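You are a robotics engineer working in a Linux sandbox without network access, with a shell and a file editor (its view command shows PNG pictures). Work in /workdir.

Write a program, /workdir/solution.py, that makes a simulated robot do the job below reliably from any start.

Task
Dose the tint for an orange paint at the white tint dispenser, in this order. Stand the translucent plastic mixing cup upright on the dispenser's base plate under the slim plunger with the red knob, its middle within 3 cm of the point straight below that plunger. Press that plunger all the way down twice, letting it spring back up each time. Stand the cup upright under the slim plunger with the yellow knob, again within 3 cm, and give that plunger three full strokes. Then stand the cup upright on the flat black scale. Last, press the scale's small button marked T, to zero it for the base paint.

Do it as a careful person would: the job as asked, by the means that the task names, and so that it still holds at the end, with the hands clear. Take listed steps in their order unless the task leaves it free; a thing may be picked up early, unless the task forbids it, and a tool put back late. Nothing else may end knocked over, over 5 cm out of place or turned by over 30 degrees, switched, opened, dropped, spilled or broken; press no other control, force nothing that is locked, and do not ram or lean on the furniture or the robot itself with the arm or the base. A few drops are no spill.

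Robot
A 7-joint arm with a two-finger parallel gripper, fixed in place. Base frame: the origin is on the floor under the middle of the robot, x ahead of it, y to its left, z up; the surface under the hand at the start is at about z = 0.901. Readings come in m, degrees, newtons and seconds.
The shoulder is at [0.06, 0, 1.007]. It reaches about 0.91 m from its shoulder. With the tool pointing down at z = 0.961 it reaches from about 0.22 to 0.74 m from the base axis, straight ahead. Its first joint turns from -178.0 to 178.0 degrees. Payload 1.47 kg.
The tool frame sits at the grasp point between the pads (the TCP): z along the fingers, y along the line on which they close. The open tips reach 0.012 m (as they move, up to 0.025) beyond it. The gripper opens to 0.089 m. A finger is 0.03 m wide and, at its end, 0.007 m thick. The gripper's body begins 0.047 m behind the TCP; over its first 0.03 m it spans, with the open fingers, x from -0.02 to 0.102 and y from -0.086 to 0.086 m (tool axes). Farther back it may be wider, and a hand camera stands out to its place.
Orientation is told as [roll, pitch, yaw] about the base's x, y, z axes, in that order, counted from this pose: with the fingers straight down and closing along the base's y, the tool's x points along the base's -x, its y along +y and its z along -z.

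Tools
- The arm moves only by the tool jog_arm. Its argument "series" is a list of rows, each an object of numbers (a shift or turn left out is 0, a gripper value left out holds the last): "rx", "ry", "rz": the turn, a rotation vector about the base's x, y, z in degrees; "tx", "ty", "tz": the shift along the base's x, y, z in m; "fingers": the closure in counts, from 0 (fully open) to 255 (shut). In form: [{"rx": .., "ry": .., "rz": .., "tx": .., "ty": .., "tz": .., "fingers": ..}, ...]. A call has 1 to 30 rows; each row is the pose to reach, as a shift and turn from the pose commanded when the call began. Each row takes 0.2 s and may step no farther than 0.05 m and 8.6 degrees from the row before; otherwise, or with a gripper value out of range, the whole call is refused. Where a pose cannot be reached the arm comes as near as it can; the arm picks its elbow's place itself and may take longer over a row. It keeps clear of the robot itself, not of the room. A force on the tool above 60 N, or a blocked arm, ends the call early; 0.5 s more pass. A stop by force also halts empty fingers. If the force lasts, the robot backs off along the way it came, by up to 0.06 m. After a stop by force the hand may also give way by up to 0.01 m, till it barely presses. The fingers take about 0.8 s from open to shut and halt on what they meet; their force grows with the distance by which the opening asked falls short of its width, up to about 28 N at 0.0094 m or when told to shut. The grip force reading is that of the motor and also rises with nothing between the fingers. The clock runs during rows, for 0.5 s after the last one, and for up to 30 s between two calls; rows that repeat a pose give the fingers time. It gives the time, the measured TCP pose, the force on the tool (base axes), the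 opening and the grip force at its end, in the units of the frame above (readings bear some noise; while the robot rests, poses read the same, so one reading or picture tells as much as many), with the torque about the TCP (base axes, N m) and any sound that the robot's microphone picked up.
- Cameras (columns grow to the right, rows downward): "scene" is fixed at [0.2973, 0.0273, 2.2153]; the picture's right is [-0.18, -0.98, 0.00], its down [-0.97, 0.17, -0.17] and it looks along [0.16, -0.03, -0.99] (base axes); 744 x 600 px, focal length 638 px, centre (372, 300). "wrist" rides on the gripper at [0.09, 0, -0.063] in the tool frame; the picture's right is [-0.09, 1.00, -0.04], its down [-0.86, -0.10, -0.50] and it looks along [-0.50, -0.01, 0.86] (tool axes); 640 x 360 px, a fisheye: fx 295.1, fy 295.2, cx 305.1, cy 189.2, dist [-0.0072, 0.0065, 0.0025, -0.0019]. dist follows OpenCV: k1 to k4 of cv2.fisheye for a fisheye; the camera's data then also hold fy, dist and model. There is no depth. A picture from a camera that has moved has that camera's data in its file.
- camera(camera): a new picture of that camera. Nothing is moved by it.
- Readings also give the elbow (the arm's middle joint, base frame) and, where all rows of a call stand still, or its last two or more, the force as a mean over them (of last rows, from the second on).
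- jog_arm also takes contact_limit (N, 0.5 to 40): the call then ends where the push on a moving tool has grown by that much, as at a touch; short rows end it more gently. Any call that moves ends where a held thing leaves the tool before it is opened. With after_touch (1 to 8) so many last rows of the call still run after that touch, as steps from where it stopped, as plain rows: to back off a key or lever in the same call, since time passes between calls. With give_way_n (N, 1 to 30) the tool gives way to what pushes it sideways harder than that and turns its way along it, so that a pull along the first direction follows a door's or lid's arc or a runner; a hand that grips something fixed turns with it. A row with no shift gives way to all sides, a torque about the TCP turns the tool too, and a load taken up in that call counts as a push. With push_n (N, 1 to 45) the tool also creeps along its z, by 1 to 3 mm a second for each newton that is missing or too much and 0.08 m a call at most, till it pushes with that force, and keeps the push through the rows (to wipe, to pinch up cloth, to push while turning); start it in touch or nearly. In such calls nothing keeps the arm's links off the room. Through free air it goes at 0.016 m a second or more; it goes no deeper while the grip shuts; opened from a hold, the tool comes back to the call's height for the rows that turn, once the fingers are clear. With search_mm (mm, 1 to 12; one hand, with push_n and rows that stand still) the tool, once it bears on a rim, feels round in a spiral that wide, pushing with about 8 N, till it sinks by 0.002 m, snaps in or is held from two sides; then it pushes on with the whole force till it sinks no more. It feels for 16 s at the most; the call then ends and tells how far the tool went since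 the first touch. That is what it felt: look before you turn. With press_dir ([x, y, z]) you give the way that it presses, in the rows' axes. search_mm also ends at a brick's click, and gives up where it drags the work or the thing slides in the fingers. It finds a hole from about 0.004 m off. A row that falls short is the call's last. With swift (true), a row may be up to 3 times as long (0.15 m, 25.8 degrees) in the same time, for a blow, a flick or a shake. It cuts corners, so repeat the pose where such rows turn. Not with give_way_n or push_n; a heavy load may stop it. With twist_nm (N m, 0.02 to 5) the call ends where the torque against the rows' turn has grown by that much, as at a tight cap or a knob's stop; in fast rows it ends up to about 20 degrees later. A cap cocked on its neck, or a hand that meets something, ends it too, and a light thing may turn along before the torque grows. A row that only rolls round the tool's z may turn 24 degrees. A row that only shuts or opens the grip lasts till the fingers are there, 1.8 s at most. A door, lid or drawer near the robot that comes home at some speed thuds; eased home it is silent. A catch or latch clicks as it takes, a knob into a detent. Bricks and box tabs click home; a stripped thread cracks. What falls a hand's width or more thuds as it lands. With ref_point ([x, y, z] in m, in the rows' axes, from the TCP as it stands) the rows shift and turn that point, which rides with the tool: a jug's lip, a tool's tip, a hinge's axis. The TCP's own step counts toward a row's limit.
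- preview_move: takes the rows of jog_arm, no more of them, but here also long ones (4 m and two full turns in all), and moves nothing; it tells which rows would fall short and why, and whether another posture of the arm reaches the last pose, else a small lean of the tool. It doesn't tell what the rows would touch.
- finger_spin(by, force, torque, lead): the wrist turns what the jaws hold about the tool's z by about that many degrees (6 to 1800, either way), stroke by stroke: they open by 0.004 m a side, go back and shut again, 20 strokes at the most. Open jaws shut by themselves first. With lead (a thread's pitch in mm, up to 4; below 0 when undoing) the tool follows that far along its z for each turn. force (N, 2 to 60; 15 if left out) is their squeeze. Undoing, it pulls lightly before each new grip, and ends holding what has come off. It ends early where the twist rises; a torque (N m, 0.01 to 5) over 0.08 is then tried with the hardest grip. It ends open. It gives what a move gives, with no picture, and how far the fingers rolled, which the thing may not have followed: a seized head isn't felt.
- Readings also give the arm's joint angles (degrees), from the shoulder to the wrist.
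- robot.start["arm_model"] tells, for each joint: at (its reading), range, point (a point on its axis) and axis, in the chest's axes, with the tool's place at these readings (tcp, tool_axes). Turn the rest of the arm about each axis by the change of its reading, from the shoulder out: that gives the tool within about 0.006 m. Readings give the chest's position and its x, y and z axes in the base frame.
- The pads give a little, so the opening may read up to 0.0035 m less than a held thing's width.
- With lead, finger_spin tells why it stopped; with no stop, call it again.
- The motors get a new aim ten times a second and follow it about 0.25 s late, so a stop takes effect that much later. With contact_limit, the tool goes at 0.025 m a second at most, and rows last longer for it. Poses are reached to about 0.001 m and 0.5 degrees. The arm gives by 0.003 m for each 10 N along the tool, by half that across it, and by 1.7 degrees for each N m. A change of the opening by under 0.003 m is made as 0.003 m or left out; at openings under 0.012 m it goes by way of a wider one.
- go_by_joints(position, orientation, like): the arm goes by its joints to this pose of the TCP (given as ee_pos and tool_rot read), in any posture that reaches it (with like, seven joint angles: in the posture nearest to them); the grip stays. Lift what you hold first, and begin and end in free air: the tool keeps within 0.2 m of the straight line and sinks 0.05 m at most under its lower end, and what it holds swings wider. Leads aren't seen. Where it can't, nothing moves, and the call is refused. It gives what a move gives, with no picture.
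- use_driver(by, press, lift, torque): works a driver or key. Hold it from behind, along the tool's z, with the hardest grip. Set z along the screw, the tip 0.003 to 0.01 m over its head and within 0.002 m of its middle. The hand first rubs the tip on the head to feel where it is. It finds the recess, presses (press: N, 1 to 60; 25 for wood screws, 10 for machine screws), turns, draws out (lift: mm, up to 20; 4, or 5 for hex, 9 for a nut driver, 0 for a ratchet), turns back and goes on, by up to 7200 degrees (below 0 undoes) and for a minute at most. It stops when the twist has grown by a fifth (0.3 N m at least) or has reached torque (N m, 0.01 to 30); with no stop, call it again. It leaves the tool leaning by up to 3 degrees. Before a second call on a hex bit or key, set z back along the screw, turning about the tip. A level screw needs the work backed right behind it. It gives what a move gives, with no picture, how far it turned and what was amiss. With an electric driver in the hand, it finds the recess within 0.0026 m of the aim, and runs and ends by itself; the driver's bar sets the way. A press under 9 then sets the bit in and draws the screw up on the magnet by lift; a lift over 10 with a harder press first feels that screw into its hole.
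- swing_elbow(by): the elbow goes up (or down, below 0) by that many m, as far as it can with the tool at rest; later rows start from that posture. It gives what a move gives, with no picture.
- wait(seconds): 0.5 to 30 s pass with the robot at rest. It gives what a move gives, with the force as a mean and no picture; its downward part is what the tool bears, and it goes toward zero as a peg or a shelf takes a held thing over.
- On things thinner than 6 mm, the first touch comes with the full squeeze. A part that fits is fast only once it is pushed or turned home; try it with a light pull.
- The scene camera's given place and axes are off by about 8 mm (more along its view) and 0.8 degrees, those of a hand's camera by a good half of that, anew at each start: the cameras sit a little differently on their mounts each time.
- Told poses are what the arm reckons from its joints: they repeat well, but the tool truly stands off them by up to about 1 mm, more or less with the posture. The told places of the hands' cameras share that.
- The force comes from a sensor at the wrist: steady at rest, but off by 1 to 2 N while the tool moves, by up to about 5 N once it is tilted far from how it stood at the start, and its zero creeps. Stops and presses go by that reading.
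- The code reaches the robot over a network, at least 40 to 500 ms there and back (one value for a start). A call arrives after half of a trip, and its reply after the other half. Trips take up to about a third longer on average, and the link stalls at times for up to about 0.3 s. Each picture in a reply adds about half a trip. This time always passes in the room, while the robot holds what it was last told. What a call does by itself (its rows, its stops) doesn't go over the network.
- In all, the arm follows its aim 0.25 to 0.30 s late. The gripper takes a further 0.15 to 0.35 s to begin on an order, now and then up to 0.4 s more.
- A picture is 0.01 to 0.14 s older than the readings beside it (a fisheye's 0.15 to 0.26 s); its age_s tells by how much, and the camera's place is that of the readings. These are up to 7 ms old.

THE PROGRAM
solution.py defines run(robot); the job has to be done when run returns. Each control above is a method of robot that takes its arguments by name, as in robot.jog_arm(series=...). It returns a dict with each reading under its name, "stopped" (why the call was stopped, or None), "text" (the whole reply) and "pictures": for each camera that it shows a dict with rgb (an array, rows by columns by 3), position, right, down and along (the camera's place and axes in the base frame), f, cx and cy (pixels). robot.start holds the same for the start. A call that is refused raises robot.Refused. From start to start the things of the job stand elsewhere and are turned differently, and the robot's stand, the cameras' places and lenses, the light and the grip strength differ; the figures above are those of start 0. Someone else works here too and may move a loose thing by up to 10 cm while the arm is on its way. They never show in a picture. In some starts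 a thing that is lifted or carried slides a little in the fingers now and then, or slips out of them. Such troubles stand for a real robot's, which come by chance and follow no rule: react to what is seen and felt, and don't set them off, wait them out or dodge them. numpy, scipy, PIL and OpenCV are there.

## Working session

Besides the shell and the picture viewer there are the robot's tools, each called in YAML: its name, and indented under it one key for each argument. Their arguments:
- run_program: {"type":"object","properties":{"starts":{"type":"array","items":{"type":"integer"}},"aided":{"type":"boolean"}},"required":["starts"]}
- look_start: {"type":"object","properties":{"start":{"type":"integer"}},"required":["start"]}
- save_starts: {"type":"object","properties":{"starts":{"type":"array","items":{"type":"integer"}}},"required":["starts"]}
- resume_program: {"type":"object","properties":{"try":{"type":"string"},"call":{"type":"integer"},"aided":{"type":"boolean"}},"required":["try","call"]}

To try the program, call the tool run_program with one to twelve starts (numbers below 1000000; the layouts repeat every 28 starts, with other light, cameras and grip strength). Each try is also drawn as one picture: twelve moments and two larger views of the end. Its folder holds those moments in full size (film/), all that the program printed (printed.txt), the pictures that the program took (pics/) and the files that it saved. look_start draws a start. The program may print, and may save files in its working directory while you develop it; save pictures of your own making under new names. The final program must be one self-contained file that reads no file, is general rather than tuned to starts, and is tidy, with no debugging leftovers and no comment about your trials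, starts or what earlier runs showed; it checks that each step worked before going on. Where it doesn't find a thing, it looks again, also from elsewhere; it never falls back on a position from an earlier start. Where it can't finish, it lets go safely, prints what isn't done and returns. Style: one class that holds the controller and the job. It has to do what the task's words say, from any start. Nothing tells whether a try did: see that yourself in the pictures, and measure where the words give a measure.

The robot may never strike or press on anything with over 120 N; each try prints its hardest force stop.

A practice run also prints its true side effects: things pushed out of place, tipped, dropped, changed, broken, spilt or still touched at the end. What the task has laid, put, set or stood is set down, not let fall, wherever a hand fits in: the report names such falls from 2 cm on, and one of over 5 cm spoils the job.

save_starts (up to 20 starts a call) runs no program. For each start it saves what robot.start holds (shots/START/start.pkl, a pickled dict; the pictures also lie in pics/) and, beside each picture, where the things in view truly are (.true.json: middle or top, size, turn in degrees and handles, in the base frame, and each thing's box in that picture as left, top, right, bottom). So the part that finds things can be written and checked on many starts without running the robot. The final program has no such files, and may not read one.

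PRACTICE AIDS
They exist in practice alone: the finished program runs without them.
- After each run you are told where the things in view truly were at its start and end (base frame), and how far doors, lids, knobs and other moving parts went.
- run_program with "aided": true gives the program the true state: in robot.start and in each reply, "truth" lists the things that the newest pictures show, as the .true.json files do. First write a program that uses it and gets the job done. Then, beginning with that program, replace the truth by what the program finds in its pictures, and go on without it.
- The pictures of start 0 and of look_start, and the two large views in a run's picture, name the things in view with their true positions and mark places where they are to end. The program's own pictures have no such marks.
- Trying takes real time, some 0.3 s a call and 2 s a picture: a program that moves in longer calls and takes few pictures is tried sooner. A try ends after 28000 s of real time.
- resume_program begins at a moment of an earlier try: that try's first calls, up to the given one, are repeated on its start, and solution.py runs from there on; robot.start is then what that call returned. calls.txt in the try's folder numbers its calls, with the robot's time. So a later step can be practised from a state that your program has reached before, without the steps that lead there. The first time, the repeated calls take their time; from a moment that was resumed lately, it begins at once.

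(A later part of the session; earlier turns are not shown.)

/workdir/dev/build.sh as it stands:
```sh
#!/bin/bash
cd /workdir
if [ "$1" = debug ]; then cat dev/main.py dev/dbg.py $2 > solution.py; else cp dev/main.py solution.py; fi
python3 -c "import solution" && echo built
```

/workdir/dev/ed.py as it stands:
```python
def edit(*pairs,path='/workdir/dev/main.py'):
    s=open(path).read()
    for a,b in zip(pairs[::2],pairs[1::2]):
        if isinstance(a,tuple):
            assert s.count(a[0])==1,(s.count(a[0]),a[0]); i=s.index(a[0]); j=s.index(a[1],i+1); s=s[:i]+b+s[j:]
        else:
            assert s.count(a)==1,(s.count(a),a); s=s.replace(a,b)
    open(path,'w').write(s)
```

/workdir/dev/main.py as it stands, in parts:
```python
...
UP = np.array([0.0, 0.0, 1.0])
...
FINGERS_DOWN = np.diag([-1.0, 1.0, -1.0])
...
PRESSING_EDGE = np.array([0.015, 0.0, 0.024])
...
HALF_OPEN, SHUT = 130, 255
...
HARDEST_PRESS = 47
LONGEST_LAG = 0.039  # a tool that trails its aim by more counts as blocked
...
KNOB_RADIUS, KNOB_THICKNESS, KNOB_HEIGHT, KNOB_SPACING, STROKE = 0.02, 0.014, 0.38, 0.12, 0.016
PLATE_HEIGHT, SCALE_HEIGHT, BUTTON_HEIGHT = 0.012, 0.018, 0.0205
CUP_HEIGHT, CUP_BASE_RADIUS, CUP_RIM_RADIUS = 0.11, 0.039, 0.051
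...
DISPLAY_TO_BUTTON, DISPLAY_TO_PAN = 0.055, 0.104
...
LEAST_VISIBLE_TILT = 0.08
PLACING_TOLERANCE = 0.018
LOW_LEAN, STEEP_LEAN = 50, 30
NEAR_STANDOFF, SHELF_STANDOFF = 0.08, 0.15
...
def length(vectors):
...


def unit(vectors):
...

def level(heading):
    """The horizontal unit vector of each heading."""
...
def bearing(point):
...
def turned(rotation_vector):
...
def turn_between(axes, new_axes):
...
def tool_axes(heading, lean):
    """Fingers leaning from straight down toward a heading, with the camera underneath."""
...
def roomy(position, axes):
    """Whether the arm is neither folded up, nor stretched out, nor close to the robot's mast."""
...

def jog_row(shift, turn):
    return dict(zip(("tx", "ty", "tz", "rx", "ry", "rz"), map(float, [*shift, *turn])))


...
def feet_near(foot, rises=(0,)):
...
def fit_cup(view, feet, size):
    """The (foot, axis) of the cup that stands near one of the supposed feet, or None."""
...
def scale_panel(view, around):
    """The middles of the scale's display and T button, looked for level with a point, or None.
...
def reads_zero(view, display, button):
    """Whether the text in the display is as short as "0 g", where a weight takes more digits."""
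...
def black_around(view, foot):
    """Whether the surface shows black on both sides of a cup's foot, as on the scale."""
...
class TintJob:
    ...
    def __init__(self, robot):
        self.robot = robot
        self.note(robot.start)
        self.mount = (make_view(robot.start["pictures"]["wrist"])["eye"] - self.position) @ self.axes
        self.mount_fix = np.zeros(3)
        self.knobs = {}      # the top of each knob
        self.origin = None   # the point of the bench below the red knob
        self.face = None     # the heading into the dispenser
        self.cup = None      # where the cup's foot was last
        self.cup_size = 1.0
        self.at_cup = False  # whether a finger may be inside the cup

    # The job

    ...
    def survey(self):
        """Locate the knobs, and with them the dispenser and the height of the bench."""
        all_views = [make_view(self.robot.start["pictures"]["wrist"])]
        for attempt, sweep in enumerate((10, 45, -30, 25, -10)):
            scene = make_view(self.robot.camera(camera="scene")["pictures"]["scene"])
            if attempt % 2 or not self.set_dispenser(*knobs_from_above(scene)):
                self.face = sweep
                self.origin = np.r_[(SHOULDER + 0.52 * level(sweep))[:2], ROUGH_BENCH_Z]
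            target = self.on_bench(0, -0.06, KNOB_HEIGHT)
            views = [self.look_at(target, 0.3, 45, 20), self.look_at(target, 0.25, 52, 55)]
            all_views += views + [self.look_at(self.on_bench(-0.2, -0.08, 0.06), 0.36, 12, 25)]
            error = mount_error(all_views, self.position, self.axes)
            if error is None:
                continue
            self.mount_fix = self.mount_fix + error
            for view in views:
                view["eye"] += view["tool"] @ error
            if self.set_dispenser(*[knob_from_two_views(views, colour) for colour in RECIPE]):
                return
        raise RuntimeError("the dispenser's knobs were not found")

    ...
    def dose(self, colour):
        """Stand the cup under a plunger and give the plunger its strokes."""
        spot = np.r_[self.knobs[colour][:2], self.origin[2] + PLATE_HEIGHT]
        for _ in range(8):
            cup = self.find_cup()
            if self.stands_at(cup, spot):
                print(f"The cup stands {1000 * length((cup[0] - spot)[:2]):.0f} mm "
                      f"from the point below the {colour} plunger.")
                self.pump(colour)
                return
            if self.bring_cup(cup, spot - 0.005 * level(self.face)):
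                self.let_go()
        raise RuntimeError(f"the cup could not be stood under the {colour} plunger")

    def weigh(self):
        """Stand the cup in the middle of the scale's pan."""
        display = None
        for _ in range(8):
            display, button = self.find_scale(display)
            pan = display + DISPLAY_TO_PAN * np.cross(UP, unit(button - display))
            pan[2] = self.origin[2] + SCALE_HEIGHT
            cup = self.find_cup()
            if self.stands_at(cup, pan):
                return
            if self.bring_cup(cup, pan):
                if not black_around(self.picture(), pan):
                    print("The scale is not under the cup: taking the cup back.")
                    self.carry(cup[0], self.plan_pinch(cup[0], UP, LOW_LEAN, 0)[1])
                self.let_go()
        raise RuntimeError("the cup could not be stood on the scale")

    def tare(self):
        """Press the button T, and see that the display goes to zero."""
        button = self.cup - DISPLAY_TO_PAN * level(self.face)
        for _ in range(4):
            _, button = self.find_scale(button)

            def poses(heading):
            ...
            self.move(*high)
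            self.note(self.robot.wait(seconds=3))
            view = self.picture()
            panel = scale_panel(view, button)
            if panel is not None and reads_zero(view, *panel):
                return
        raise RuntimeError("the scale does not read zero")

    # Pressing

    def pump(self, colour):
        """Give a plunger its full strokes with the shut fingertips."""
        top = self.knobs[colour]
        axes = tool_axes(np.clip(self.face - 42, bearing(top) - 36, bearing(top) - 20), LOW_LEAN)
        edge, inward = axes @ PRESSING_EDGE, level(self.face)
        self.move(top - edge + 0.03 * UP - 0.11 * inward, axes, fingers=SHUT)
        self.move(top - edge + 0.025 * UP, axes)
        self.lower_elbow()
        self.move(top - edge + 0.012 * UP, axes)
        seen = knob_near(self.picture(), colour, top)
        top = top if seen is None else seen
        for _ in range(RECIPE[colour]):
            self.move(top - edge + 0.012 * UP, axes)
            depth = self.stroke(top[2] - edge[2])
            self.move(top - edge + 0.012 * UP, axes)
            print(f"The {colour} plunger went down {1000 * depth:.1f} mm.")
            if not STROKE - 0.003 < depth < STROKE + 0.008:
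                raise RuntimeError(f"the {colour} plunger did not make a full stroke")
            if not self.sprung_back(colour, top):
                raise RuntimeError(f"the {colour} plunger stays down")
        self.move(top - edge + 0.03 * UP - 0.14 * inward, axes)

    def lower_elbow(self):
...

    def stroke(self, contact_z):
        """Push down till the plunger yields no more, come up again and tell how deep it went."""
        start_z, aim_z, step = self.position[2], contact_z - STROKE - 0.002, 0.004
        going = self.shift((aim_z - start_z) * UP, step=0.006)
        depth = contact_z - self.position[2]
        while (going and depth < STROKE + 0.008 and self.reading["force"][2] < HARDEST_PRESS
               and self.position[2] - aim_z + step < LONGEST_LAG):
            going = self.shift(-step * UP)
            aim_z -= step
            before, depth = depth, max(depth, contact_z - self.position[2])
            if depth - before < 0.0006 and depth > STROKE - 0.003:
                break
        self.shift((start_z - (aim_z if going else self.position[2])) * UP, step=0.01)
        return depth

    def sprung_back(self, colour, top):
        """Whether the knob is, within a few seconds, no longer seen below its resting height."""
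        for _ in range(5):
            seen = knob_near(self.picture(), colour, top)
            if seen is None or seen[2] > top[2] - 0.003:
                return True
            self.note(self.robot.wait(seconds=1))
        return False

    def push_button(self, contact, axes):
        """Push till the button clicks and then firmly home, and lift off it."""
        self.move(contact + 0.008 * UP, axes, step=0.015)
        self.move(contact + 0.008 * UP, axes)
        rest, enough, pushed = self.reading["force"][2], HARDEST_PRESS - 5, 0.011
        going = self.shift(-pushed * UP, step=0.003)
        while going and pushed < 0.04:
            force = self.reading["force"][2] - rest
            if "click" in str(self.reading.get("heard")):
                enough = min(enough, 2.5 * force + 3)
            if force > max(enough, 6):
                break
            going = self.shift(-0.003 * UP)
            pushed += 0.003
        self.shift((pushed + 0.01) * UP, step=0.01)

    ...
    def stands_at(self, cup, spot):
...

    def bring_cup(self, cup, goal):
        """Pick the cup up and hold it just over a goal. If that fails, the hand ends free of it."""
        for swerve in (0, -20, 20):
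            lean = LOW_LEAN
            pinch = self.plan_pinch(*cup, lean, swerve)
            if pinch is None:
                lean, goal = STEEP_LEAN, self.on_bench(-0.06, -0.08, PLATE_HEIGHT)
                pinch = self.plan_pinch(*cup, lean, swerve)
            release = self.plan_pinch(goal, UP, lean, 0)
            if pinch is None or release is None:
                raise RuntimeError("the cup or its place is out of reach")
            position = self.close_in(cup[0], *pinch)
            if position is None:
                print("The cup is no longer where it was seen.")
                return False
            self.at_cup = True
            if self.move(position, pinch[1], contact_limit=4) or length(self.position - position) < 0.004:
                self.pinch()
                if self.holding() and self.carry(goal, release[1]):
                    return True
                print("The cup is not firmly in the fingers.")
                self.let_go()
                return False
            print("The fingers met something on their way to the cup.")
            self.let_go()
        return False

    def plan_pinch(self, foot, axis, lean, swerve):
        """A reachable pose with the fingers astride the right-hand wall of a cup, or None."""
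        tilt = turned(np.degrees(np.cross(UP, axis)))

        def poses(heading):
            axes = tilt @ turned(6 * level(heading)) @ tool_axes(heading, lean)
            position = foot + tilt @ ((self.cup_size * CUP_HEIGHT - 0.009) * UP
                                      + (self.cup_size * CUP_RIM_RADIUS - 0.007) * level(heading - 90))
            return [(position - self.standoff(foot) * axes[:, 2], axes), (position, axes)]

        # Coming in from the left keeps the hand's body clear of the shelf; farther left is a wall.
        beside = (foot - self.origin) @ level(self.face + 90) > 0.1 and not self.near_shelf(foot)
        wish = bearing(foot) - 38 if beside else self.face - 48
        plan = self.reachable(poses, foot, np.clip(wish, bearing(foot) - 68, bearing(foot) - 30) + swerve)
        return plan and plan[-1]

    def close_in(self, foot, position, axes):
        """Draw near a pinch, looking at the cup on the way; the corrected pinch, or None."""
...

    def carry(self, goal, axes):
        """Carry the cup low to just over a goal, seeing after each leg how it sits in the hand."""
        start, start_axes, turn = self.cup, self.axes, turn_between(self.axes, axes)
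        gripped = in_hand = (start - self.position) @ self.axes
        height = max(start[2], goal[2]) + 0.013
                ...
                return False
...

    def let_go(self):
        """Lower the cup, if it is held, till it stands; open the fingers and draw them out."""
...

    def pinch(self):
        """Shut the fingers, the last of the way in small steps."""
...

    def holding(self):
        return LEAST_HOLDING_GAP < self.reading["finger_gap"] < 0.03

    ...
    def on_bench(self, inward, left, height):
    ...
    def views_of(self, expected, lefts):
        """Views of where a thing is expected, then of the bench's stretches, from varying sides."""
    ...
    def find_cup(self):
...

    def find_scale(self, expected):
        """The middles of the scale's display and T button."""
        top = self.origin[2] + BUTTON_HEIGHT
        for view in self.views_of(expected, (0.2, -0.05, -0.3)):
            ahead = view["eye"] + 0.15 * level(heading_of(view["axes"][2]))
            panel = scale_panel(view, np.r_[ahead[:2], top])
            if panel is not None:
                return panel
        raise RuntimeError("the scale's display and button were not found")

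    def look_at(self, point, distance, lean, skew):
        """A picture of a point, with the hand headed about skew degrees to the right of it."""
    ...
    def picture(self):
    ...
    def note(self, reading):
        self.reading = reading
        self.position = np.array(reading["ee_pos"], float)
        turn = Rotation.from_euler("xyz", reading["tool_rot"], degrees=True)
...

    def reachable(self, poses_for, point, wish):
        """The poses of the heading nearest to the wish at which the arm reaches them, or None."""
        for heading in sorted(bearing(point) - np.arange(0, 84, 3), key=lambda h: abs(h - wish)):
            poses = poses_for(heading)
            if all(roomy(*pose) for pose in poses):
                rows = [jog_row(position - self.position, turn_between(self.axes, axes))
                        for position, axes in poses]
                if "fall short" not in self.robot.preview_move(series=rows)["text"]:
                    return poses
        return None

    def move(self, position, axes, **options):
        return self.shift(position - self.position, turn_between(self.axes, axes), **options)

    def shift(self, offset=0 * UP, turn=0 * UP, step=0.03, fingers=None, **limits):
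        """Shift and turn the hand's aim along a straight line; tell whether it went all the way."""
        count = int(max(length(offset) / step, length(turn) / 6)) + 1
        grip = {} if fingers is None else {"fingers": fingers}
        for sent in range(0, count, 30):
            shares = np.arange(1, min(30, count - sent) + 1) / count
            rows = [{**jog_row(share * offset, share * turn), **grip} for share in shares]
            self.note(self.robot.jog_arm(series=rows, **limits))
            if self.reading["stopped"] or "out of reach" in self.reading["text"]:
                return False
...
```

```bash
cd /workdir && python3 - <<'E'
import sys; sys.path.insert(0,'dev')
from ed import edit
edit('PLACING_TOLERANCE = 0.018\n','PLACING_TOLERANCE = 0.015\nCARRYING_CLEARANCE = 0.02\n',
'''        self.at_cup = False  # whether a finger may be inside the cup
''','''        self.at_cup = False  # whether a finger may be inside the cup
        self.display = None  # where the scale's display was last
''',
('''            target = self.on_bench(0, -0.06, KNOB_HEIGHT)''','''            all_views += views'''),
'''            views = [self.look_at(self.on_bench(0, -0.17, KNOB_HEIGHT), 0.29, 45, 20),
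                     self.look_at(self.on_bench(0, -0.06, KNOB_HEIGHT), 0.25, 52, 55)]
''',
('''            if self.bring_cup(cup, spot - 0.005''','''        raise RuntimeError(f"the cup could not be stood under'''),
'''            self.move_cup(cup, spot - 0.005 * level(self.face))
''',
('''    def weigh(self):''','''    # Pressing'''),
'''    def weigh(self):
        """Stand the cup in the middle of the scale's pan, unless it stands there."""
        for _ in range(8):
            display, button = self.find_scale()
            pan = display + DISPLAY_TO_PAN * np.cross(UP, unit(button - display))
            pan[2] = self.origin[2] + SCALE_HEIGHT
            cup = self.find_cup()
            if self.stands_at(cup, pan):
                return
            self.move_cup(cup, pan, on_black=True)
        raise RuntimeError("the cup could not be stood on the scale")

    def tare(self):
        """Press the button T, and see that the scale reads zero with the cup on it."""
        for _ in range(4):
            self.press_button(self.find_scale()[1])
            self.weigh()
            display, button = self.find_scale()
            if reads_zero(self.picture(), display, button):
                return
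        raise RuntimeError("the scale does not read zero")

''',
'''            if not STROKE - 0.003 < depth < STROKE + 0.008:''','''            if not STROKE - 0.005 < depth < STROKE + 0.008:''',
'''        self.move(top - edge + 0.03 * UP - 0.14 * inward, axes)
''','''        self.move(top - edge + 0.03 * UP, axes)
        self.note(self.robot.swing_elbow(by=0.15))
        self.move(top - edge + 0.03 * UP - 0.14 * inward, axes)
''',
('''    def stroke(self, contact_z):''','''    def sprung_back'''),
'''    def stroke(self, contact_z):
        """Push down till the plunger yields no more, come up again and tell how deep it went."""
        start_z, aim_z = self.position[2], contact_z - STROKE - 0.002
        going = self.shift((aim_z - start_z) * UP, step=0.006)
        depth, stalls = contact_z - self.position[2], 0
        while going and stalls < 2 and depth < STROKE + 0.008:
            step = min(0.004, LONGEST_LAG - (self.position[2] - aim_z))
            if step < 0.001 or self.reading["force"][2] > HARDEST_PRESS:
                break
            going = self.shift(-step * UP)
            aim_z -= step
            gain = max(contact_z - self.position[2] - depth, 0)
            depth, stalls = depth + gain, stalls + 1 if gain < 0.15 * step else 0
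        self.shift((start_z - (aim_z if going else self.position[2])) * UP, step=0.01)
        return depth

''',
('''    def push_button(self''','''        self.move(contact + 0.008 * UP, axes, step'''),
'''    def press_button(self, button):
        """Come down over a button of the scale, see that it is still there and push it."""
        def poses(heading):
            axes = tool_axes(heading, 12)
            return [(button + lift * UP - axes @ PRESSING_EDGE, axes) for lift in (0.15, 0.05, 0)]

        plan = self.reachable(poses, button, bearing(button) - 35)
        if plan is None:
            raise RuntimeError("the button T is out of reach")
        high, low, (contact, axes) = plan
        self.move(*high, fingers=SHUT)
        self.move(*low)
        panel = scale_panel(self.picture(), button)
        if panel is not None and length(panel[1] - button) < 0.01:
            self.push_home(contact + panel[1] - button, axes)
        self.move(*high)

    def push_home(self, contact, axes):
        """Push till the button clicks and then firmly home, and lift off it."""
''',
('''    def bring_cup(self''','''    def plan_pinch'''),
'''    def move_cup(self, cup, goal, on_black=False):
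        """Try to stand the cup at a goal; the hand ends clear of the cup either way."""
        for swerve in (0, -20, 20):
            lean = LOW_LEAN
            pinch = self.plan_pinch(*cup, lean, swerve)
            if pinch is None:
                lean, goal, on_black = STEEP_LEAN, self.on_bench(-0.06, -0.08, PLATE_HEIGHT), False
                pinch = self.plan_pinch(*cup, lean, swerve)
            release = self.plan_pinch(goal, UP, lean, 0)
            if pinch is None or release is None:
                raise RuntimeError("the cup or its place is out of reach")
            position = self.close_in(cup[0], *pinch)
            if position is None:
                print("The cup is no longer where it was seen.")
                return
            if self.take_hold(position, pinch[1]):
                if not self.carry(goal, release[1]):
                    print("The cup did not get to its place in the fingers.")
                elif on_black and not black_around(self.picture(), goal):
                    print("The scale is not under the cup: taking the cup back.")
                    self.carry(cup[0], pinch[1])
                self.let_go()
                return
            print("The fingers did not get hold of the cup.")
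            self.let_go()

''',
('''    def carry(self, goal, axes):''','''    def let_go(self):'''),
'''    def take_hold(self, position, axes):
        """Slide the fingers over the cup's wall and shut them, the last of the way in small steps."""
        self.at_cup = True
        self.move(position, axes, contact_limit=4)
        if length(self.position - position) > 0.004:
            return False
        rows = [{"fingers": closure} for closure in range(175, SHUT, 10)]
        self.note(self.robot.jog_arm(series=rows))
        self.shift(fingers=SHUT)
        return self.holding()

    def carry(self, goal, axes):
        """Carry the cup low to just over a goal, seeing after each leg how it sits in the hand."""
        height = max(self.cup[2], goal[2]) + CARRYING_CLEARANCE
        for _ in range(16):
            distance = length((goal - self.cup)[:2])
            if distance < 0.006:
                return True
            share = min(1, 0.1 / distance) if self.cup[2] > height - 0.006 else 0
            foot = np.r_[(self.cup + share * (goal - self.cup))[:2], height]
            leg_axes = turned(share * turn_between(self.axes, axes)) @ self.axes
            in_hand = (self.cup - self.position) @ self.axes
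            self.move(foot - leg_axes @ in_hand, leg_axes, step=0.02, contact_limit=3)
            self.cup = self.position + self.axes @ in_hand
            if not self.holding():
                return False
            feet = feet_near(self.cup, np.linspace(-0.03, 0, 7))
            cup = fit_cup(self.picture(), feet, self.cup_size)
            if cup is not None:
                self.cup = cup[0] - CUP_BASE_RADIUS * length(cup[1][:2]) * UP
        return False

''',
('''    def pinch(self):''','''    def holding(self):'''),'',
'''    def find_scale(self, expected):''','''    def find_scale(self):''',
'''self.views_of(expected, (0.2, -0.05, -0.3))''','''self.views_of(self.display, (0.2, -0.05, -0.3))''',
'''            if panel is not None:
                return panel
''','''            if panel is not None:
                self.display = panel[0]
                return panel
''',
('''    def reachable(self, poses_for''','''    def move(self, position'''),
'''    def reachable(self, poses_for, point, wish):
        """The poses of the heading nearest to the wish at which the arm reaches them, or None."""
        headings = sorted(bearing(point) - np.arange(0, 84, 3), key=lambda each: abs(each - wish))
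        plans = [poses for poses in map(poses_for, headings) if all(roomy(*pose) for pose in poses)]
        plan = next(filter(self.reaches, plans[:8]), None)
        if plan is None and plans:
            self.go_home()
            plan = next(filter(self.reaches, plans), None)
        return plan

    def reaches(self, poses):
        rows = [jog_row(position - self.position, turn_between(self.axes, axes))
                for position, axes in poses]
        return "fall short" not in self.robot.preview_move(series=rows)["text"]

    def go_home(self):
        """Take the arm back to the pose and the posture in which it began."""
        start = self.robot.start
        self.move(*pose_of(start))
        self.note(self.robot.go_by_joints(position=start["ee_pos"], orientation=start["tool_rot"],
                                          like=start["joint angles"]))

''',
('''        self.position = np.array(reading["ee_pos"], float)''','''
    def reachable('''),'''        self.position, self.axes = pose_of(reading)
''',
'''def jog_row(shift, turn):''','''def pose_of(reading):
    turn = Rotation.from_euler("xyz", reading["tool_rot"], degrees=True)
    return np.array(reading["ee_pos"], float), turn.as_matrix() @ FINGERS_DOWN


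def jog_row(shift, turn):''')
E
dev/build.sh debug
```

```text
built
```

run_program:
  starts: [202,204,207,209,210,211,212,213]
  aided: true

```text
start 202: the program ran to its end; ended at 289 s after 240 calls; force stops 0; side effects: none; picture: runs/027_start202/film.png
truly, at the start (base frame, m): mixing cup middle [0.501, 0.202, 0.962], turned -121.0 degrees; tint dispenser stand top [0.622, 0.339, 0.919], turned -39.0 degrees; red tint plunger middle [0.475, 0.443, 1.276], slid to -0.0 (shut 0.0, open 0.016); yellow tint plunger middle [0.569, 0.368, 1.276], slid to -0.0 (shut 0.0, open 0.016); paint scale pan top [0.245, 0.393, 0.925], turned -35.0 degrees; paint scale tare button middle [0.231, 0.276, 0.926], slid to -0.0 (shut 0.0, open 0.002); paddle stick middle [0.47, 0.086, 0.909], turned -47.0 degrees; air vent cover middle [0.335, 0.222, 0.917], turned -129.0 degrees; paint tin lid middle [0.624, 0.079, 1.017], turned -54.0 degrees; white base tin middle [0.624, 0.079, 0.96], turned -54.0 degrees; blue tint plunger middle [0.662, 0.294, 1.276], slid to -0.0 (shut 0.0, open 0.016)
truly, at the end (base frame, m): mixing cup middle [0.246, 0.394, 0.98], turned -113.0 degrees; tint dispenser stand top [0.622, 0.339, 0.919], turned -39.0 degrees; red tint plunger middle [0.475, 0.443, 1.276], slid to -0.0 (shut 0.0, open 0.016); yellow tint plunger middle [0.569, 0.368, 1.276], slid to -0.0 (shut 0.0, open 0.016); paint scale pan top [0.245, 0.393, 0.925], turned -35.0 degrees; paint scale tare button middle [0.231, 0.276, 0.926], slid to -0.0 (shut 0.0, open 0.002); paint scale middle [0.235, 0.378, 0.916], turned -35.0 degrees; air vent cover middle [0.335, 0.222, 0.917], turned -129.0 degrees; paddle stick middle [0.47, 0.086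, 0.909], turned -47.0 degrees
truly, parts that move: red tint plunger slides from 0 (shut) to 16 (open) mm: -0 at the start, -0 to 16 on the way, -0 at the end; yellow tint plunger slides from 0 (shut) to 16 (open) mm: -0 at the start, -0 to 16 on the way, -0 at the end; paint scale tare button slides from 0 (shut) to 2 (open) mm: -0 at the start, -0 to 2 on the way, -0 at the end; blue tint plunger slides from 0 (shut) to 16 (open) mm: -0 at the start, -0 to -0 on the way, -0 at the end; black tint plunger slides from 0 (shut) to 16 (open) mm: -0 at the start, -0 to -0 on the way, -0 at the end; label printer print button slides from 0 (shut) to 4 (open) mm: -0 at the start, -0 to -0 on the way, -0 at the end; label printer power switch turns from -12 (shut) to 12 (open) degrees: -12 at the start, -12 to -12 on the way, -12 at the end; label printer lid turns from 0 (shut) to 100 (open) degrees: -0 at the start, -0 to -0 on the way, -0 at the end
Done: find the dispenser.
Done: find the cup.
The cup stands 5 mm from the point below the red plunger.
The red plunger went down 17.0 mm.
The red plunger went down 17.2 mm.
Done: dose the red tint.
The cup stands 2 mm from the point below the yellow plunger.
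The yellow plunger went down 17.1 mm.
The yellow plunger went down 17.1 mm.
The yellow plunger went down 17.0 mm.
Done: dose the yellow tint.
Done: stand the cup on the scale.
Done: zero the scale.

start 204: the program ran to its end; ended at 274 s after 257 calls; force stops 0; side effects: none; picture: runs/027_start204/film.png
truly, at the start (base frame, m): mixing cup middle [0.411, 0.414, 0.946], turned -69.0 degrees; tint dispenser stand top [0.665, 0.226, 0.903], turned -49.0 degrees; red tint plunger middle [0.54, 0.355, 1.261], slid to -0.0 (shut 0.0, open 0.016); yellow tint plunger middle [0.619, 0.264, 1.261], slid to -0.0 (shut 0.0, open 0.016); paint scale pan top [0.218, 0.435, 0.909], turned -51.0 degrees; paint scale tare button middle [0.172, 0.327, 0.91], slid to -0.0 (shut 0.0, open 0.002); paint tin lid middle [0.531, 0.081, 1.002], turned -53.0 degrees; paddle stick middle [0.378, 0.098, 0.894], turned -52.0 degrees; white base tin middle [0.531, 0.081, 0.945], turned -53.0 degrees; blue tint plunger middle [0.697, 0.174, 1.261], slid to -0.0 (shut 0.0, open 0.016); eggshell paint tin middle [0.601, -0.073, 0.955], turned -65.0 degrees; air vent cover middle [0.269, 0.277, 0.901], turned -137.0 degrees
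truly, at the end (base frame, m): mixing cup middle [0.22, 0.436, 0.964], turned -48.0 degrees; tint dispenser stand top [0.665, 0.226, 0.903], turned -49.0 degrees; red tint plunger middle [0.54, 0.355, 1.261], slid to -0.0 (shut 0.0, open 0.016); yellow tint plunger middle [0.619, 0.264, 1.261], slid to -0.0 (shut 0.0, open 0.016); paint scale pan top [0.218, 0.436, 0.909], turned -51.0 degrees; paint scale tare button middle [0.173, 0.328, 0.91], slid to -0.0 (shut 0.0, open 0.002); paint scale middle [0.204, 0.425, 0.9], turned -51.0 degrees; air vent cover middle [0.269, 0.277, 0.901], turned -137.0 degrees; spray booth fan switch middle [0.108, 0.59, 1.362], turned to -12.0 degrees (shut -12.0, open 12.0); paddle stick middle [0.378, 0.098, 0.894], turned -52.0 degrees
truly, parts that move: red tint plunger slides from 0 (shut) to 16 (open) mm: -0 at the start, -0 to 16 on the way, -0 at the end; yellow tint plunger slides from 0 (shut) to 16 (open) mm: -0 at the start, -0 to 16 on the way, -0 at the end; paint scale tare button slides from 0 (shut) to 2 (open) mm: -0 at the start, -0 to 2 on the way, -0 at the end; blue tint plunger slides from 0 (shut) to 16 (open) mm: -0 at the start, -0 to -0 on the way, -0 at the end; black tint plunger slides from 0 (shut) to 16 (open) mm: -0 at the start, -0 to -0 on the way, -0 at the end; spray booth fan switch turns from -12 (shut) to 12 (open) degrees: -12 at the start, -12 to -12 on the way, -12 at the end; label printer print button slides from 0 (shut) to 4 (open) mm: -0 at the start, -0 to -0 on the way, -0 at the end; label printer power switch turns from -12 (shut) to 12 (open) degrees: -12 at the start, -12 to -12 on the way, -12 at the end
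Done: find the dispenser.
Done: find the cup.
The cup stands 4 mm from the point below the red plunger.
The red plunger went down 16.3 mm.
The red plunger went down 16.4 mm.
Done: dose the red tint.
The cup stands 8 mm from the point below the yellow plunger.
The yellow plunger went down 16.3 mm.
The yellow plunger went down 16.3 mm.
The yellow plunger went down 16.2 mm.
Done: dose the yellow tint.
Done: stand the cup on the scale.
Done: zero the scale.

start 207: the program ran to its end; ended at 285 s after 242 calls; force stops 0; side effects: none; picture: runs/027_start207/film.png
truly, at the start (base frame, m): mixing cup middle [0.44, 0.009, 0.96], turned -178.0 degrees; tint dispenser stand top [0.638, 0.007, 0.917], turned -84.0 degrees; red tint plunger middle [0.609, 0.185, 1.274], slid to -0.0 (shut 0.0, open 0.016); yellow tint plunger middle [0.622, 0.065, 1.274], slid to -0.0 (shut 0.0, open 0.016); paint scale pan top [0.396, 0.327, 0.923], turned -86.0 degrees; paint scale tare button middle [0.295, 0.266, 0.924], slid to -0.0 (shut 0.0, open 0.002); blue tint plunger middle [0.635, -0.054, 1.274], slid to -0.0 (shut 0.0, open 0.016); air vent cover middle [0.357, 0.138, 0.915], turned 154.0 degrees; paint tin lid middle [0.444, -0.175, 1.015], turned -111.0 degrees; black tint plunger middle [0.648, -0.173, 1.274], slid to -0.0 (shut 0.0, open 0.016); paddle stick middle [0.333, -0.048, 0.907], turned -84.0 degrees; paint scale middle [0.378, 0.326, 0.914], turned -86.0 degrees; white base tin middle [0.444, -0.175, 0.958], turned -111.0 degrees; label printer print button middle [0.665, 0.402, 1.011], slid to -0.0 (shut 0.0, open 0.004)
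truly, at the end (base frame, m): mixing cup middle [0.396, 0.326, 0.978], turned -145.0 degrees; tint dispenser stand top [0.638, 0.007, 0.917], turned -84.0 degrees; red tint plunger middle [0.609, 0.185, 1.274], slid to -0.0 (shut 0.0, open 0.016); yellow tint plunger middle [0.622, 0.065, 1.274], slid to -0.0 (shut 0.0, open 0.016); paint scale pan top [0.396, 0.327, 0.923], turned -86.0 degrees; paint scale tare button middle [0.295, 0.266, 0.924], slid to -0.0 (shut 0.0, open 0.002); paint scale middle [0.378, 0.326, 0.914], turned -86.0 degrees; air vent cover middle [0.357, 0.138, 0.915], turned 154.0 degrees; paddle stick middle [0.333, -0.048, 0.907], turned -84.0 degrees
truly, parts that move: red tint plunger slides from 0 (shut) to 16 (open) mm: -0 at the start, -0 to 16 on the way, -0 at the end; yellow tint plunger slides from 0 (shut) to 16 (open) mm: -0 at the start, -0 to 16 on the way, -0 at the end; paint scale tare button slides from 0 (shut) to 2 (open) mm: -0 at the start, -0 to 2 on the way, -0 at the end; blue tint plunger slides from 0 (shut) to 16 (open) mm: -0 at the start, -0 to -0 on the way, -0 at the end; black tint plunger slides from 0 (shut) to 16 (open) mm: -0 at the start, -0 to -0 on the way, -0 at the end; label printer print button slides from 0 (shut) to 4 (open) mm: -0 at the start, -0 to -0 on the way, -0 at the end; label printer power switch turns from -12 (shut) to 12 (open) degrees: -12 at the start, -12 to -12 on the way, -12 at the end; label printer lid turns from 0 (shut) to 100 (open) degrees: -0 at the start, -0 to -0 on the way, -0 at the end
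Done: find the dispenser.
Done: find the cup.
The cup stands 4 mm from the point below the red plunger.
The red plunger went down 17.5 mm.
The red plunger went down 17.3 mm.
Done: dose the red tint.
The cup stands 4 mm from the point below the yellow plunger.
The yellow plunger went down 15.1 mm.
The yellow plunger went down 15.0 mm.
The yellow plunger went down 15.1 mm.
Done: dose the yellow tint.
Done: stand the cup on the scale.
Done: zero the scale.

start 209: the program ran to its end; ended at 314 s after 248 calls; force stops 1, the hardest at 60 N; side effects: none; picture: runs/027_start209/film.png
truly, at the start (base frame, m): mixing cup middle [0.438, 0.144, 0.948], turned 149.0 degrees; tint dispenser stand top [0.612, 0.224, 0.904], turned -49.0 degrees; red tint plunger middle [0.485, 0.353, 1.262], slid to -0.0 (shut 0.0, open 0.016); yellow tint plunger middle [0.565, 0.263, 1.262], slid to -0.0 (shut 0.0, open 0.016); paint scale pan top [0.208, 0.406, 0.91], turned -35.0 degrees; paint scale tare button middle [0.193, 0.29, 0.911], slid to -0.0 (shut 0.0, open 0.002); paint tin lid middle [0.511, 0.021, 1.002], turned -5.0 degrees; paddle stick middle [0.349, 0.054, 0.895], turned -49.0 degrees; white base tin middle [0.511, 0.021, 0.946], turned -5.0 degrees; blue tint plunger middle [0.644, 0.173, 1.262], slid to -0.0 (shut 0.0, open 0.016); air vent cover middle [0.259, 0.221, 0.902], turned -142.0 degrees; eggshell paint tin middle [0.588, -0.108, 0.956], turned -27.0 degrees; black tint plunger middle [0.723, 0.083, 1.262], slid to -0.0 (shut 0.0, open 0.016)
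truly, at the end (base frame, m): mixing cup middle [0.207, 0.406, 0.965], turned -170.0 degrees; tint dispenser stand top [0.612, 0.224, 0.904], turned -49.0 degrees; red tint plunger middle [0.485, 0.353, 1.262], slid to -0.0 (shut 0.0, open 0.016); yellow tint plunger middle [0.565, 0.263, 1.262], slid to -0.0 (shut 0.0, open 0.016); paint scale pan top [0.208, 0.407, 0.91], turned -35.0 degrees; paint scale tare button middle [0.193, 0.29, 0.911], slid to -0.0 (shut 0.0, open 0.002); paint scale middle [0.198, 0.392, 0.901], turned -35.0 degrees; air vent cover middle [0.259, 0.221, 0.902], turned -142.0 degrees; paddle stick middle [0.349, 0.054, 0.895], turned -49.0 degrees; spray booth fan switch middle [0.052, 0.584, 1.363], turned to -12.0 degrees (shut -12.0, open 12.0); label printer print button middle [0.407, 0.563, 0.998], slid to -0.0 (shut 0.0, open 0.004); label printer power switch middle [0.354, 0.624, 0.995], turned to -12.0 degrees (shut -12.0, open 12.0)
truly, parts that move: red tint plunger slides from 0 (shut) to 16 (open) mm: -0 at the start, -0 to 16 on the way, -0 at the end; yellow tint plunger slides from 0 (shut) to 16 (open) mm: -0 at the start, -0 to 16 on the way, -0 at the end; paint scale tare button slides from 0 (shut) to 2 (open) mm: -0 at the start, -0 to 2 on the way, -0 at the end; blue tint plunger slides from 0 (shut) to 16 (open) mm: -0 at the start, -0 to -0 on the way, -0 at the end; black tint plunger slides from 0 (shut) to 16 (open) mm: -0 at the start, -0 to -0 on the way, -0 at the end; spray booth fan switch turns from -12 (shut) to 12 (open) degrees: -12 at the start, -12 to -12 on the way, -12 at the end; label printer print button slides from 0 (shut) to 4 (open) mm: -0 at the start, -0 to -0 on the way, -0 at the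 end; label printer power switch turns from -12 (shut) to 12 (open) degrees: -12 at the start, -12 to -12 on the way, -12 at the end
Done: find the dispenser.
Done: find the cup.
The cup stands 5 mm from the point below the red plunger.
The red plunger went down 16.6 mm.
The red plunger went down 16.7 mm.
Done: dose the red tint.
The cup stands 4 mm from the point below the yellow plunger.
The yellow plunger went down 16.8 mm.
The yellow plunger went down 17.1 mm.
The yellow plunger went down 17.1 mm.
Done: dose the yellow tint.
Done: stand the cup on the scale.
Done: zero the scale.

start 210: the program ran to its end; ended at 351 s after 281 calls; force stops 0; side effects: none; picture: runs/027_start210/film.png
truly, at the start (base frame, m): mixing cup middle [0.403, -0.036, 0.96], turned 85.0 degrees; tint dispenser stand top [0.592, -0.1, 0.917], turned -94.0 degrees; red tint plunger middle [0.596, 0.08, 1.274], slid to -0.0 (shut 0.0, open 0.016); yellow tint plunger middle [0.587, -0.04, 1.274], slid to -0.0 (shut 0.0, open 0.016); paint scale pan top [0.426, 0.334, 0.923], turned -90.0 degrees; paint scale tare button middle [0.322, 0.279, 0.924], slid to -0.0 (shut 0.0, open 0.002); paint tin lid middle [0.386, -0.173, 1.015], turned -83.0 degrees; blue tint plunger middle [0.578, -0.159, 1.274], slid to -0.0 (shut 0.0, open 0.016); paddle stick middle [0.299, -0.021, 0.907], turned -95.0 degrees; air vent cover middle [0.346, 0.17, 0.915], turned 168.0 degrees; white base tin middle [0.386, -0.173, 0.958], turned -83.0 degrees; black tint plunger middle [0.568, -0.279, 1.274], slid to -0.0 (shut 0.0, open 0.016); paint scale middle [0.408, 0.334, 0.914], turned -90.0 degrees; eggshell paint tin middle [0.322, -0.313, 0.969], turned -84.0 degrees
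truly, at the end (base frame, m): mixing cup middle [0.426, 0.338, 0.978], turned 131.0 degrees; tint dispenser stand top [0.592, -0.1, 0.917], turned -94.0 degrees; red tint plunger middle [0.596, 0.08, 1.274], slid to -0.0 (shut 0.0, open 0.016); yellow tint plunger middle [0.587, -0.04, 1.274], slid to -0.0 (shut 0.0, open 0.016); paint scale pan top [0.426, 0.334, 0.923], turned -90.0 degrees; paint scale tare button middle [0.322, 0.279, 0.924], slid to -0.0 (shut 0.0, open 0.002); paint scale middle [0.408, 0.334, 0.914], turned -90.0 degrees; air vent cover middle [0.346, 0.17, 0.915], turned 168.0 degrees; paddle stick middle [0.299, -0.021, 0.907], turned -95.0 degrees; spray booth fan switch middle [0.459, 0.552, 1.376], turned to -12.0 degrees (shut -12.0, open 12.0)
truly, parts that move: red tint plunger slides from 0 (shut) to 16 (open) mm: -0 at the start, -0 to 16 on the way, -0 at the end; yellow tint plunger slides from 0 (shut) to 16 (open) mm: -0 at the start, -0 to 16 on the way, -0 at the end; paint scale tare button slides from 0 (shut) to 2 (open) mm: -0 at the start, -0 to 2 on the way, -0 at the end; blue tint plunger slides from 0 (shut) to 16 (open) mm: -0 at the start, -0 to -0 on the way, -0 at the end; black tint plunger slides from 0 (shut) to 16 (open) mm: -0 at the start, -0 to -0 on the way, -0 at the end; spray booth fan switch turns from -12 (shut) to 12 (open) degrees: -12 at the start, -12 to -12 on the way, -12 at the end; label printer print button slides from 0 (shut) to 4 (open) mm: -0 at the start, -0 to -0 on the way, -0 at the end; label printer power switch turns from -12 (shut) to 12 (open) degrees: -12 at the start, -12 to -12 on the way, -12 at the end
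Done: find the dispenser.
Done: find the cup.
The cup stands 2 mm from the point below the red plunger.
The red plunger went down 17.3 mm.
The red plunger went down 17.2 mm.
Done: dose the red tint.
The cup stands 4 mm from the point below the yellow plunger.
The yellow plunger went down 15.5 mm.
The yellow plunger went down 15.6 mm.
The yellow plunger went down 15.6 mm.
Done: dose the yellow tint.
Done: stand the cup on the scale.
Done: zero the scale.

start 211: the program ran to its end; ended at 378 s after 260 calls; force stops 0; side effects: none; picture: runs/027_start211/film.png
truly, at the start (base frame, m): mixing cup middle [0.23, 0.335, 0.963], turned -113.0 degrees; tint dispenser stand top [0.509, 0.349, 0.92], turned -45.0 degrees; red tint plunger middle [0.375, 0.47, 1.278], slid to -0.0 (shut 0.0, open 0.016); yellow tint plunger middle [0.459, 0.385, 1.278], slid to -0.0 (shut 0.0, open 0.016); paint scale pan top [0.03, 0.536, 0.926], turned -42.0 degrees; paint scale tare button middle [0.002, 0.422, 0.927], slid to -0.0 (shut 0.0, open 0.002); eggshell paint tin middle [0.455, 0.056, 0.972], turned -72.0 degrees; paint tin lid middle [0.378, 0.2, 1.018], turned -1.0 degrees; white base tin middle [0.378, 0.2, 0.962], turned -1.0 degrees; black tint plunger middle [0.629, 0.215, 1.278], slid to -0.0 (shut 0.0, open 0.016); blue tint plunger middle [0.544, 0.3, 1.278], slid to -0.0 (shut 0.0, open 0.016); paddle stick middle [0.21, 0.211, 0.911], turned -45.0 degrees
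truly, at the end (base frame, m): mixing cup middle [0.034, 0.539, 0.981], turned -56.0 degrees; tint dispenser stand top [0.509, 0.349, 0.92], turned -45.0 degrees; red tint plunger middle [0.375, 0.47, 1.278], slid to -0.0 (shut 0.0, open 0.016); yellow tint plunger middle [0.459, 0.385, 1.278], slid to -0.0 (shut 0.0, open 0.016); paint scale pan top [0.03, 0.536, 0.926], turned -42.0 degrees; paint scale tare button middle [0.002, 0.422, 0.927], slid to -0.0 (shut 0.0, open 0.002); air vent cover middle [0.101, 0.381, 0.918], turned -138.0 degrees; paint scale middle [0.018, 0.523, 0.917], turned -42.0 degrees; paddle stick middle [0.21, 0.211, 0.911], turned -45.0 degrees; spray booth fan switch middle [-0.072, 0.674, 1.379], turned to -12.0 degrees (shut -12.0, open 12.0); label printer print button middle [0.283, 0.675, 1.014], slid to -0.0 (shut 0.0, open 0.004); label printer power switch middle [0.227, 0.732, 1.011], turned to -12.0 degrees (shut -12.0, open 12.0)
truly, parts that move: red tint plunger slides from 0 (shut) to 16 (open) mm: -0 at the start, -0 to 16 on the way, -0 at the end; yellow tint plunger slides from 0 (shut) to 16 (open) mm: -0 at the start, -0 to 16 on the way, -0 at the end; paint scale tare button slides from 0 (shut) to 2 (open) mm: -0 at the start, -0 to 2 on the way, -0 at the end; black tint plunger slides from 0 (shut) to 16 (open) mm: -0 at the start, -0 to -0 on the way, -0 at the end; blue tint plunger slides from 0 (shut) to 16 (open) mm: -0 at the start, -0 to -0 on the way, -0 at the end; spray booth fan switch turns from -12 (shut) to 12 (open) degrees: -12 at the start, -12 to -12 on the way, -12 at the end; label printer print button slides from 0 (shut) to 4 (open) mm: -0 at the start, -0 to -0 on the way, -0 at the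 end; label printer power switch turns from -12 (shut) to 12 (open) degrees: -12 at the start, -12 to -12 on the way, -12 at the end
Done: find the dispenser.
Done: find the cup.
The cup stands 3 mm from the point below the red plunger.
The red plunger went down 17.7 mm.
The red plunger went down 17.8 mm.
Done: dose the red tint.
The cup stands 7 mm from the point below the yellow plunger.
The yellow plunger went down 15.9 mm.
The yellow plunger went down 15.9 mm.
The yellow plunger went down 15.8 mm.
Done: dose the yellow tint.
Done: stand the cup on the scale.
Done: zero the scale.

start 212: the program ran to its end; ended at 343 s after 240 calls; force stops 0; side effects: none; picture: runs/027_start212/film.png
truly, at the start (base frame, m): mixing cup middle [0.514, 0.073, 0.95], turned -166.0 degrees; tint dispenser stand top [0.632, 0.218, 0.907], turned -50.0 degrees; red tint plunger middle [0.509, 0.35, 1.264], slid to -0.0 (shut 0.0, open 0.016); yellow tint plunger middle [0.586, 0.258, 1.264], slid to -0.0 (shut 0.0, open 0.016); paint scale pan top [0.265, 0.345, 0.913], turned -53.0 degrees; paint scale tare button middle [0.215, 0.239, 0.914], slid to -0.0 (shut 0.0, open 0.002); paddle stick middle [0.41, 0.001, 0.897], turned -50.0 degrees; paint tin lid middle [0.592, -0.044, 1.005], turned -73.0 degrees; air vent cover middle [0.322, 0.169, 0.905], turned -140.0 degrees; blue tint plunger middle [0.663, 0.166, 1.264], slid to -0.0 (shut 0.0, open 0.016); white base tin middle [0.592, -0.044, 0.948], turned -73.0 degrees; black tint plunger middle [0.74, 0.073, 1.264], slid to -0.0 (shut 0.0, open 0.016)
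truly, at the end (base frame, m): mixing cup middle [0.27, 0.344, 0.968], turned -137.0 degrees; tint dispenser stand top [0.632, 0.218, 0.907], turned -50.0 degrees; red tint plunger middle [0.509, 0.35, 1.264], slid to -0.0 (shut 0.0, open 0.016); yellow tint plunger middle [0.586, 0.258, 1.264], slid to -0.0 (shut 0.0, open 0.016); paint scale pan top [0.265, 0.346, 0.913], turned -53.0 degrees; paint scale tare button middle [0.215, 0.239, 0.914], slid to -0.0 (shut 0.0, open 0.002); paint scale middle [0.251, 0.335, 0.904], turned -53.0 degrees; air vent cover middle [0.322, 0.169, 0.905], turned -140.0 degrees; paddle stick middle [0.41, 0.001, 0.897], turned -50.0 degrees
truly, parts that move: red tint plunger slides from 0 (shut) to 16 (open) mm: -0 at the start, -0 to 16 on the way, -0 at the end; yellow tint plunger slides from 0 (shut) to 16 (open) mm: -0 at the start, -0 to 16 on the way, -0 at the end; paint scale tare button slides from 0 (shut) to 2 (open) mm: -0 at the start, -0 to 2 on the way, -0 at the end; blue tint plunger slides from 0 (shut) to 16 (open) mm: -0 at the start, -0 to -0 on the way, -0 at the end; black tint plunger slides from 0 (shut) to 16 (open) mm: -0 at the start, -0 to -0 on the way, -0 at the end; label printer print button slides from 0 (shut) to 4 (open) mm: -0 at the start, -0 to -0 on the way, -0 at the end; label printer power switch turns from -12 (shut) to 12 (open) degrees: -12 at the start, -12 to -12 on the way, -12 at the end; label printer lid turns from 0 (shut) to 100 (open) degrees: -0 at the start, -0 to -0 on the way, -0 at the end
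Done: find the dispenser.
Done: find the cup.
The cup stands 7 mm from the point below the red plunger.
The red plunger went down 17.4 mm.
The red plunger went down 17.4 mm.
Done: dose the red tint.
The cup stands 5 mm from the point below the yellow plunger.
The yellow plunger went down 17.0 mm.
The yellow plunger went down 16.9 mm.
The yellow plunger went down 17.1 mm.
Done: dose the yellow tint.
Done: stand the cup on the scale.
Done: zero the scale.

start 213: the program ran to its end; ended at 403 s after 299 calls; force stops 0; side effects: none; picture: runs/027_start213/film.png
truly, at the start (base frame, m): mixing cup middle [0.44, 0.118, 0.963], turned -157.0 degrees; tint dispenser stand top [0.602, 0.24, 0.92], turned -50.0 degrees; red tint plunger middle [0.477, 0.371, 1.277], slid to -0.0 (shut 0.0, open 0.016); yellow tint plunger middle [0.555, 0.28, 1.277], slid to -0.0 (shut 0.0, open 0.016); paint scale pan top [0.245, 0.371, 0.926], turned -57.0 degrees; paint scale tare button middle [0.187, 0.269, 0.927], slid to -0.0 (shut 0.0, open 0.002); paint tin lid middle [0.551, -0.024, 1.018], turned -98.0 degrees; paddle stick middle [0.381, 0.022, 0.911], turned -50.0 degrees; blue tint plunger middle [0.633, 0.188, 1.277], slid to -0.0 (shut 0.0, open 0.016); air vent cover middle [0.291, 0.189, 0.918], turned -140.0 degrees; white base tin middle [0.551, -0.024, 0.962], turned -98.0 degrees; black tint plunger middle [0.711, 0.097, 1.277], slid to -0.0 (shut 0.0, open 0.016); eggshell paint tin middle [0.6, -0.154, 0.972], turned -1.0 degrees
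truly, at the end (base frame, m): mixing cup middle [0.244, 0.369, 0.981], turned -137.0 degrees; tint dispenser stand top [0.602, 0.24, 0.92], turned -50.0 degrees; red tint plunger middle [0.477, 0.371, 1.277], slid to -0.0 (shut 0.0, open 0.016); yellow tint plunger middle [0.555, 0.28, 1.277], slid to -0.0 (shut 0.0, open 0.016); paint scale pan top [0.245, 0.371, 0.926], turned -57.0 degrees; paint scale tare button middle [0.187, 0.269, 0.927], slid to -0.0 (shut 0.0, open 0.002); paint scale middle [0.23, 0.362, 0.917], turned -57.0 degrees; air vent cover middle [0.291, 0.189, 0.918], turned -140.0 degrees; paddle stick middle [0.381, 0.022, 0.911], turned -50.0 degrees; spray booth fan switch middle [0.047, 0.609, 1.379], turned to -12.0 degrees (shut -12.0, open 12.0); label printer print button middle [0.402, 0.583, 1.014], slid to -0.0 (shut 0.0, open 0.004)
truly, parts that move: red tint plunger slides from 0 (shut) to 16 (open) mm: -0 at the start, -0 to 16 on the way, -0 at the end; yellow tint plunger slides from 0 (shut) to 16 (open) mm: -0 at the start, -0 to 16 on the way, -0 at the end; paint scale tare button slides from 0 (shut) to 2 (open) mm: -0 at the start, -0 to 2 on the way, -0 at the end; blue tint plunger slides from 0 (shut) to 16 (open) mm: -0 at the start, -0 to -0 on the way, -0 at the end; black tint plunger slides from 0 (shut) to 16 (open) mm: -0 at the start, -0 to -0 on the way, -0 at the end; spray booth fan switch turns from -12 (shut) to 12 (open) degrees: -12 at the start, -12 to -12 on the way, -12 at the end; label printer print button slides from 0 (shut) to 4 (open) mm: -0 at the start, -0 to -0 on the way, -0 at the end; label printer power switch turns from -12 (shut) to 12 (open) degrees: -12 at the start, -12 to -12 on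 the way, -12 at the end
Done: find the dispenser.
Done: find the cup.
The cup stands 7 mm from the point below the red plunger.
The red plunger went down 16.9 mm.
The red plunger went down 17.0 mm.
Done: dose the red tint.
The cup stands 2 mm from the point below the yellow plunger.
The yellow plunger went down 16.3 mm.
The yellow plunger went down 16.5 mm.
The yellow plunger went down 16.4 mm.
Done: dose the yellow tint.
Done: stand the cup on the scale.
Done: zero the scale.
```

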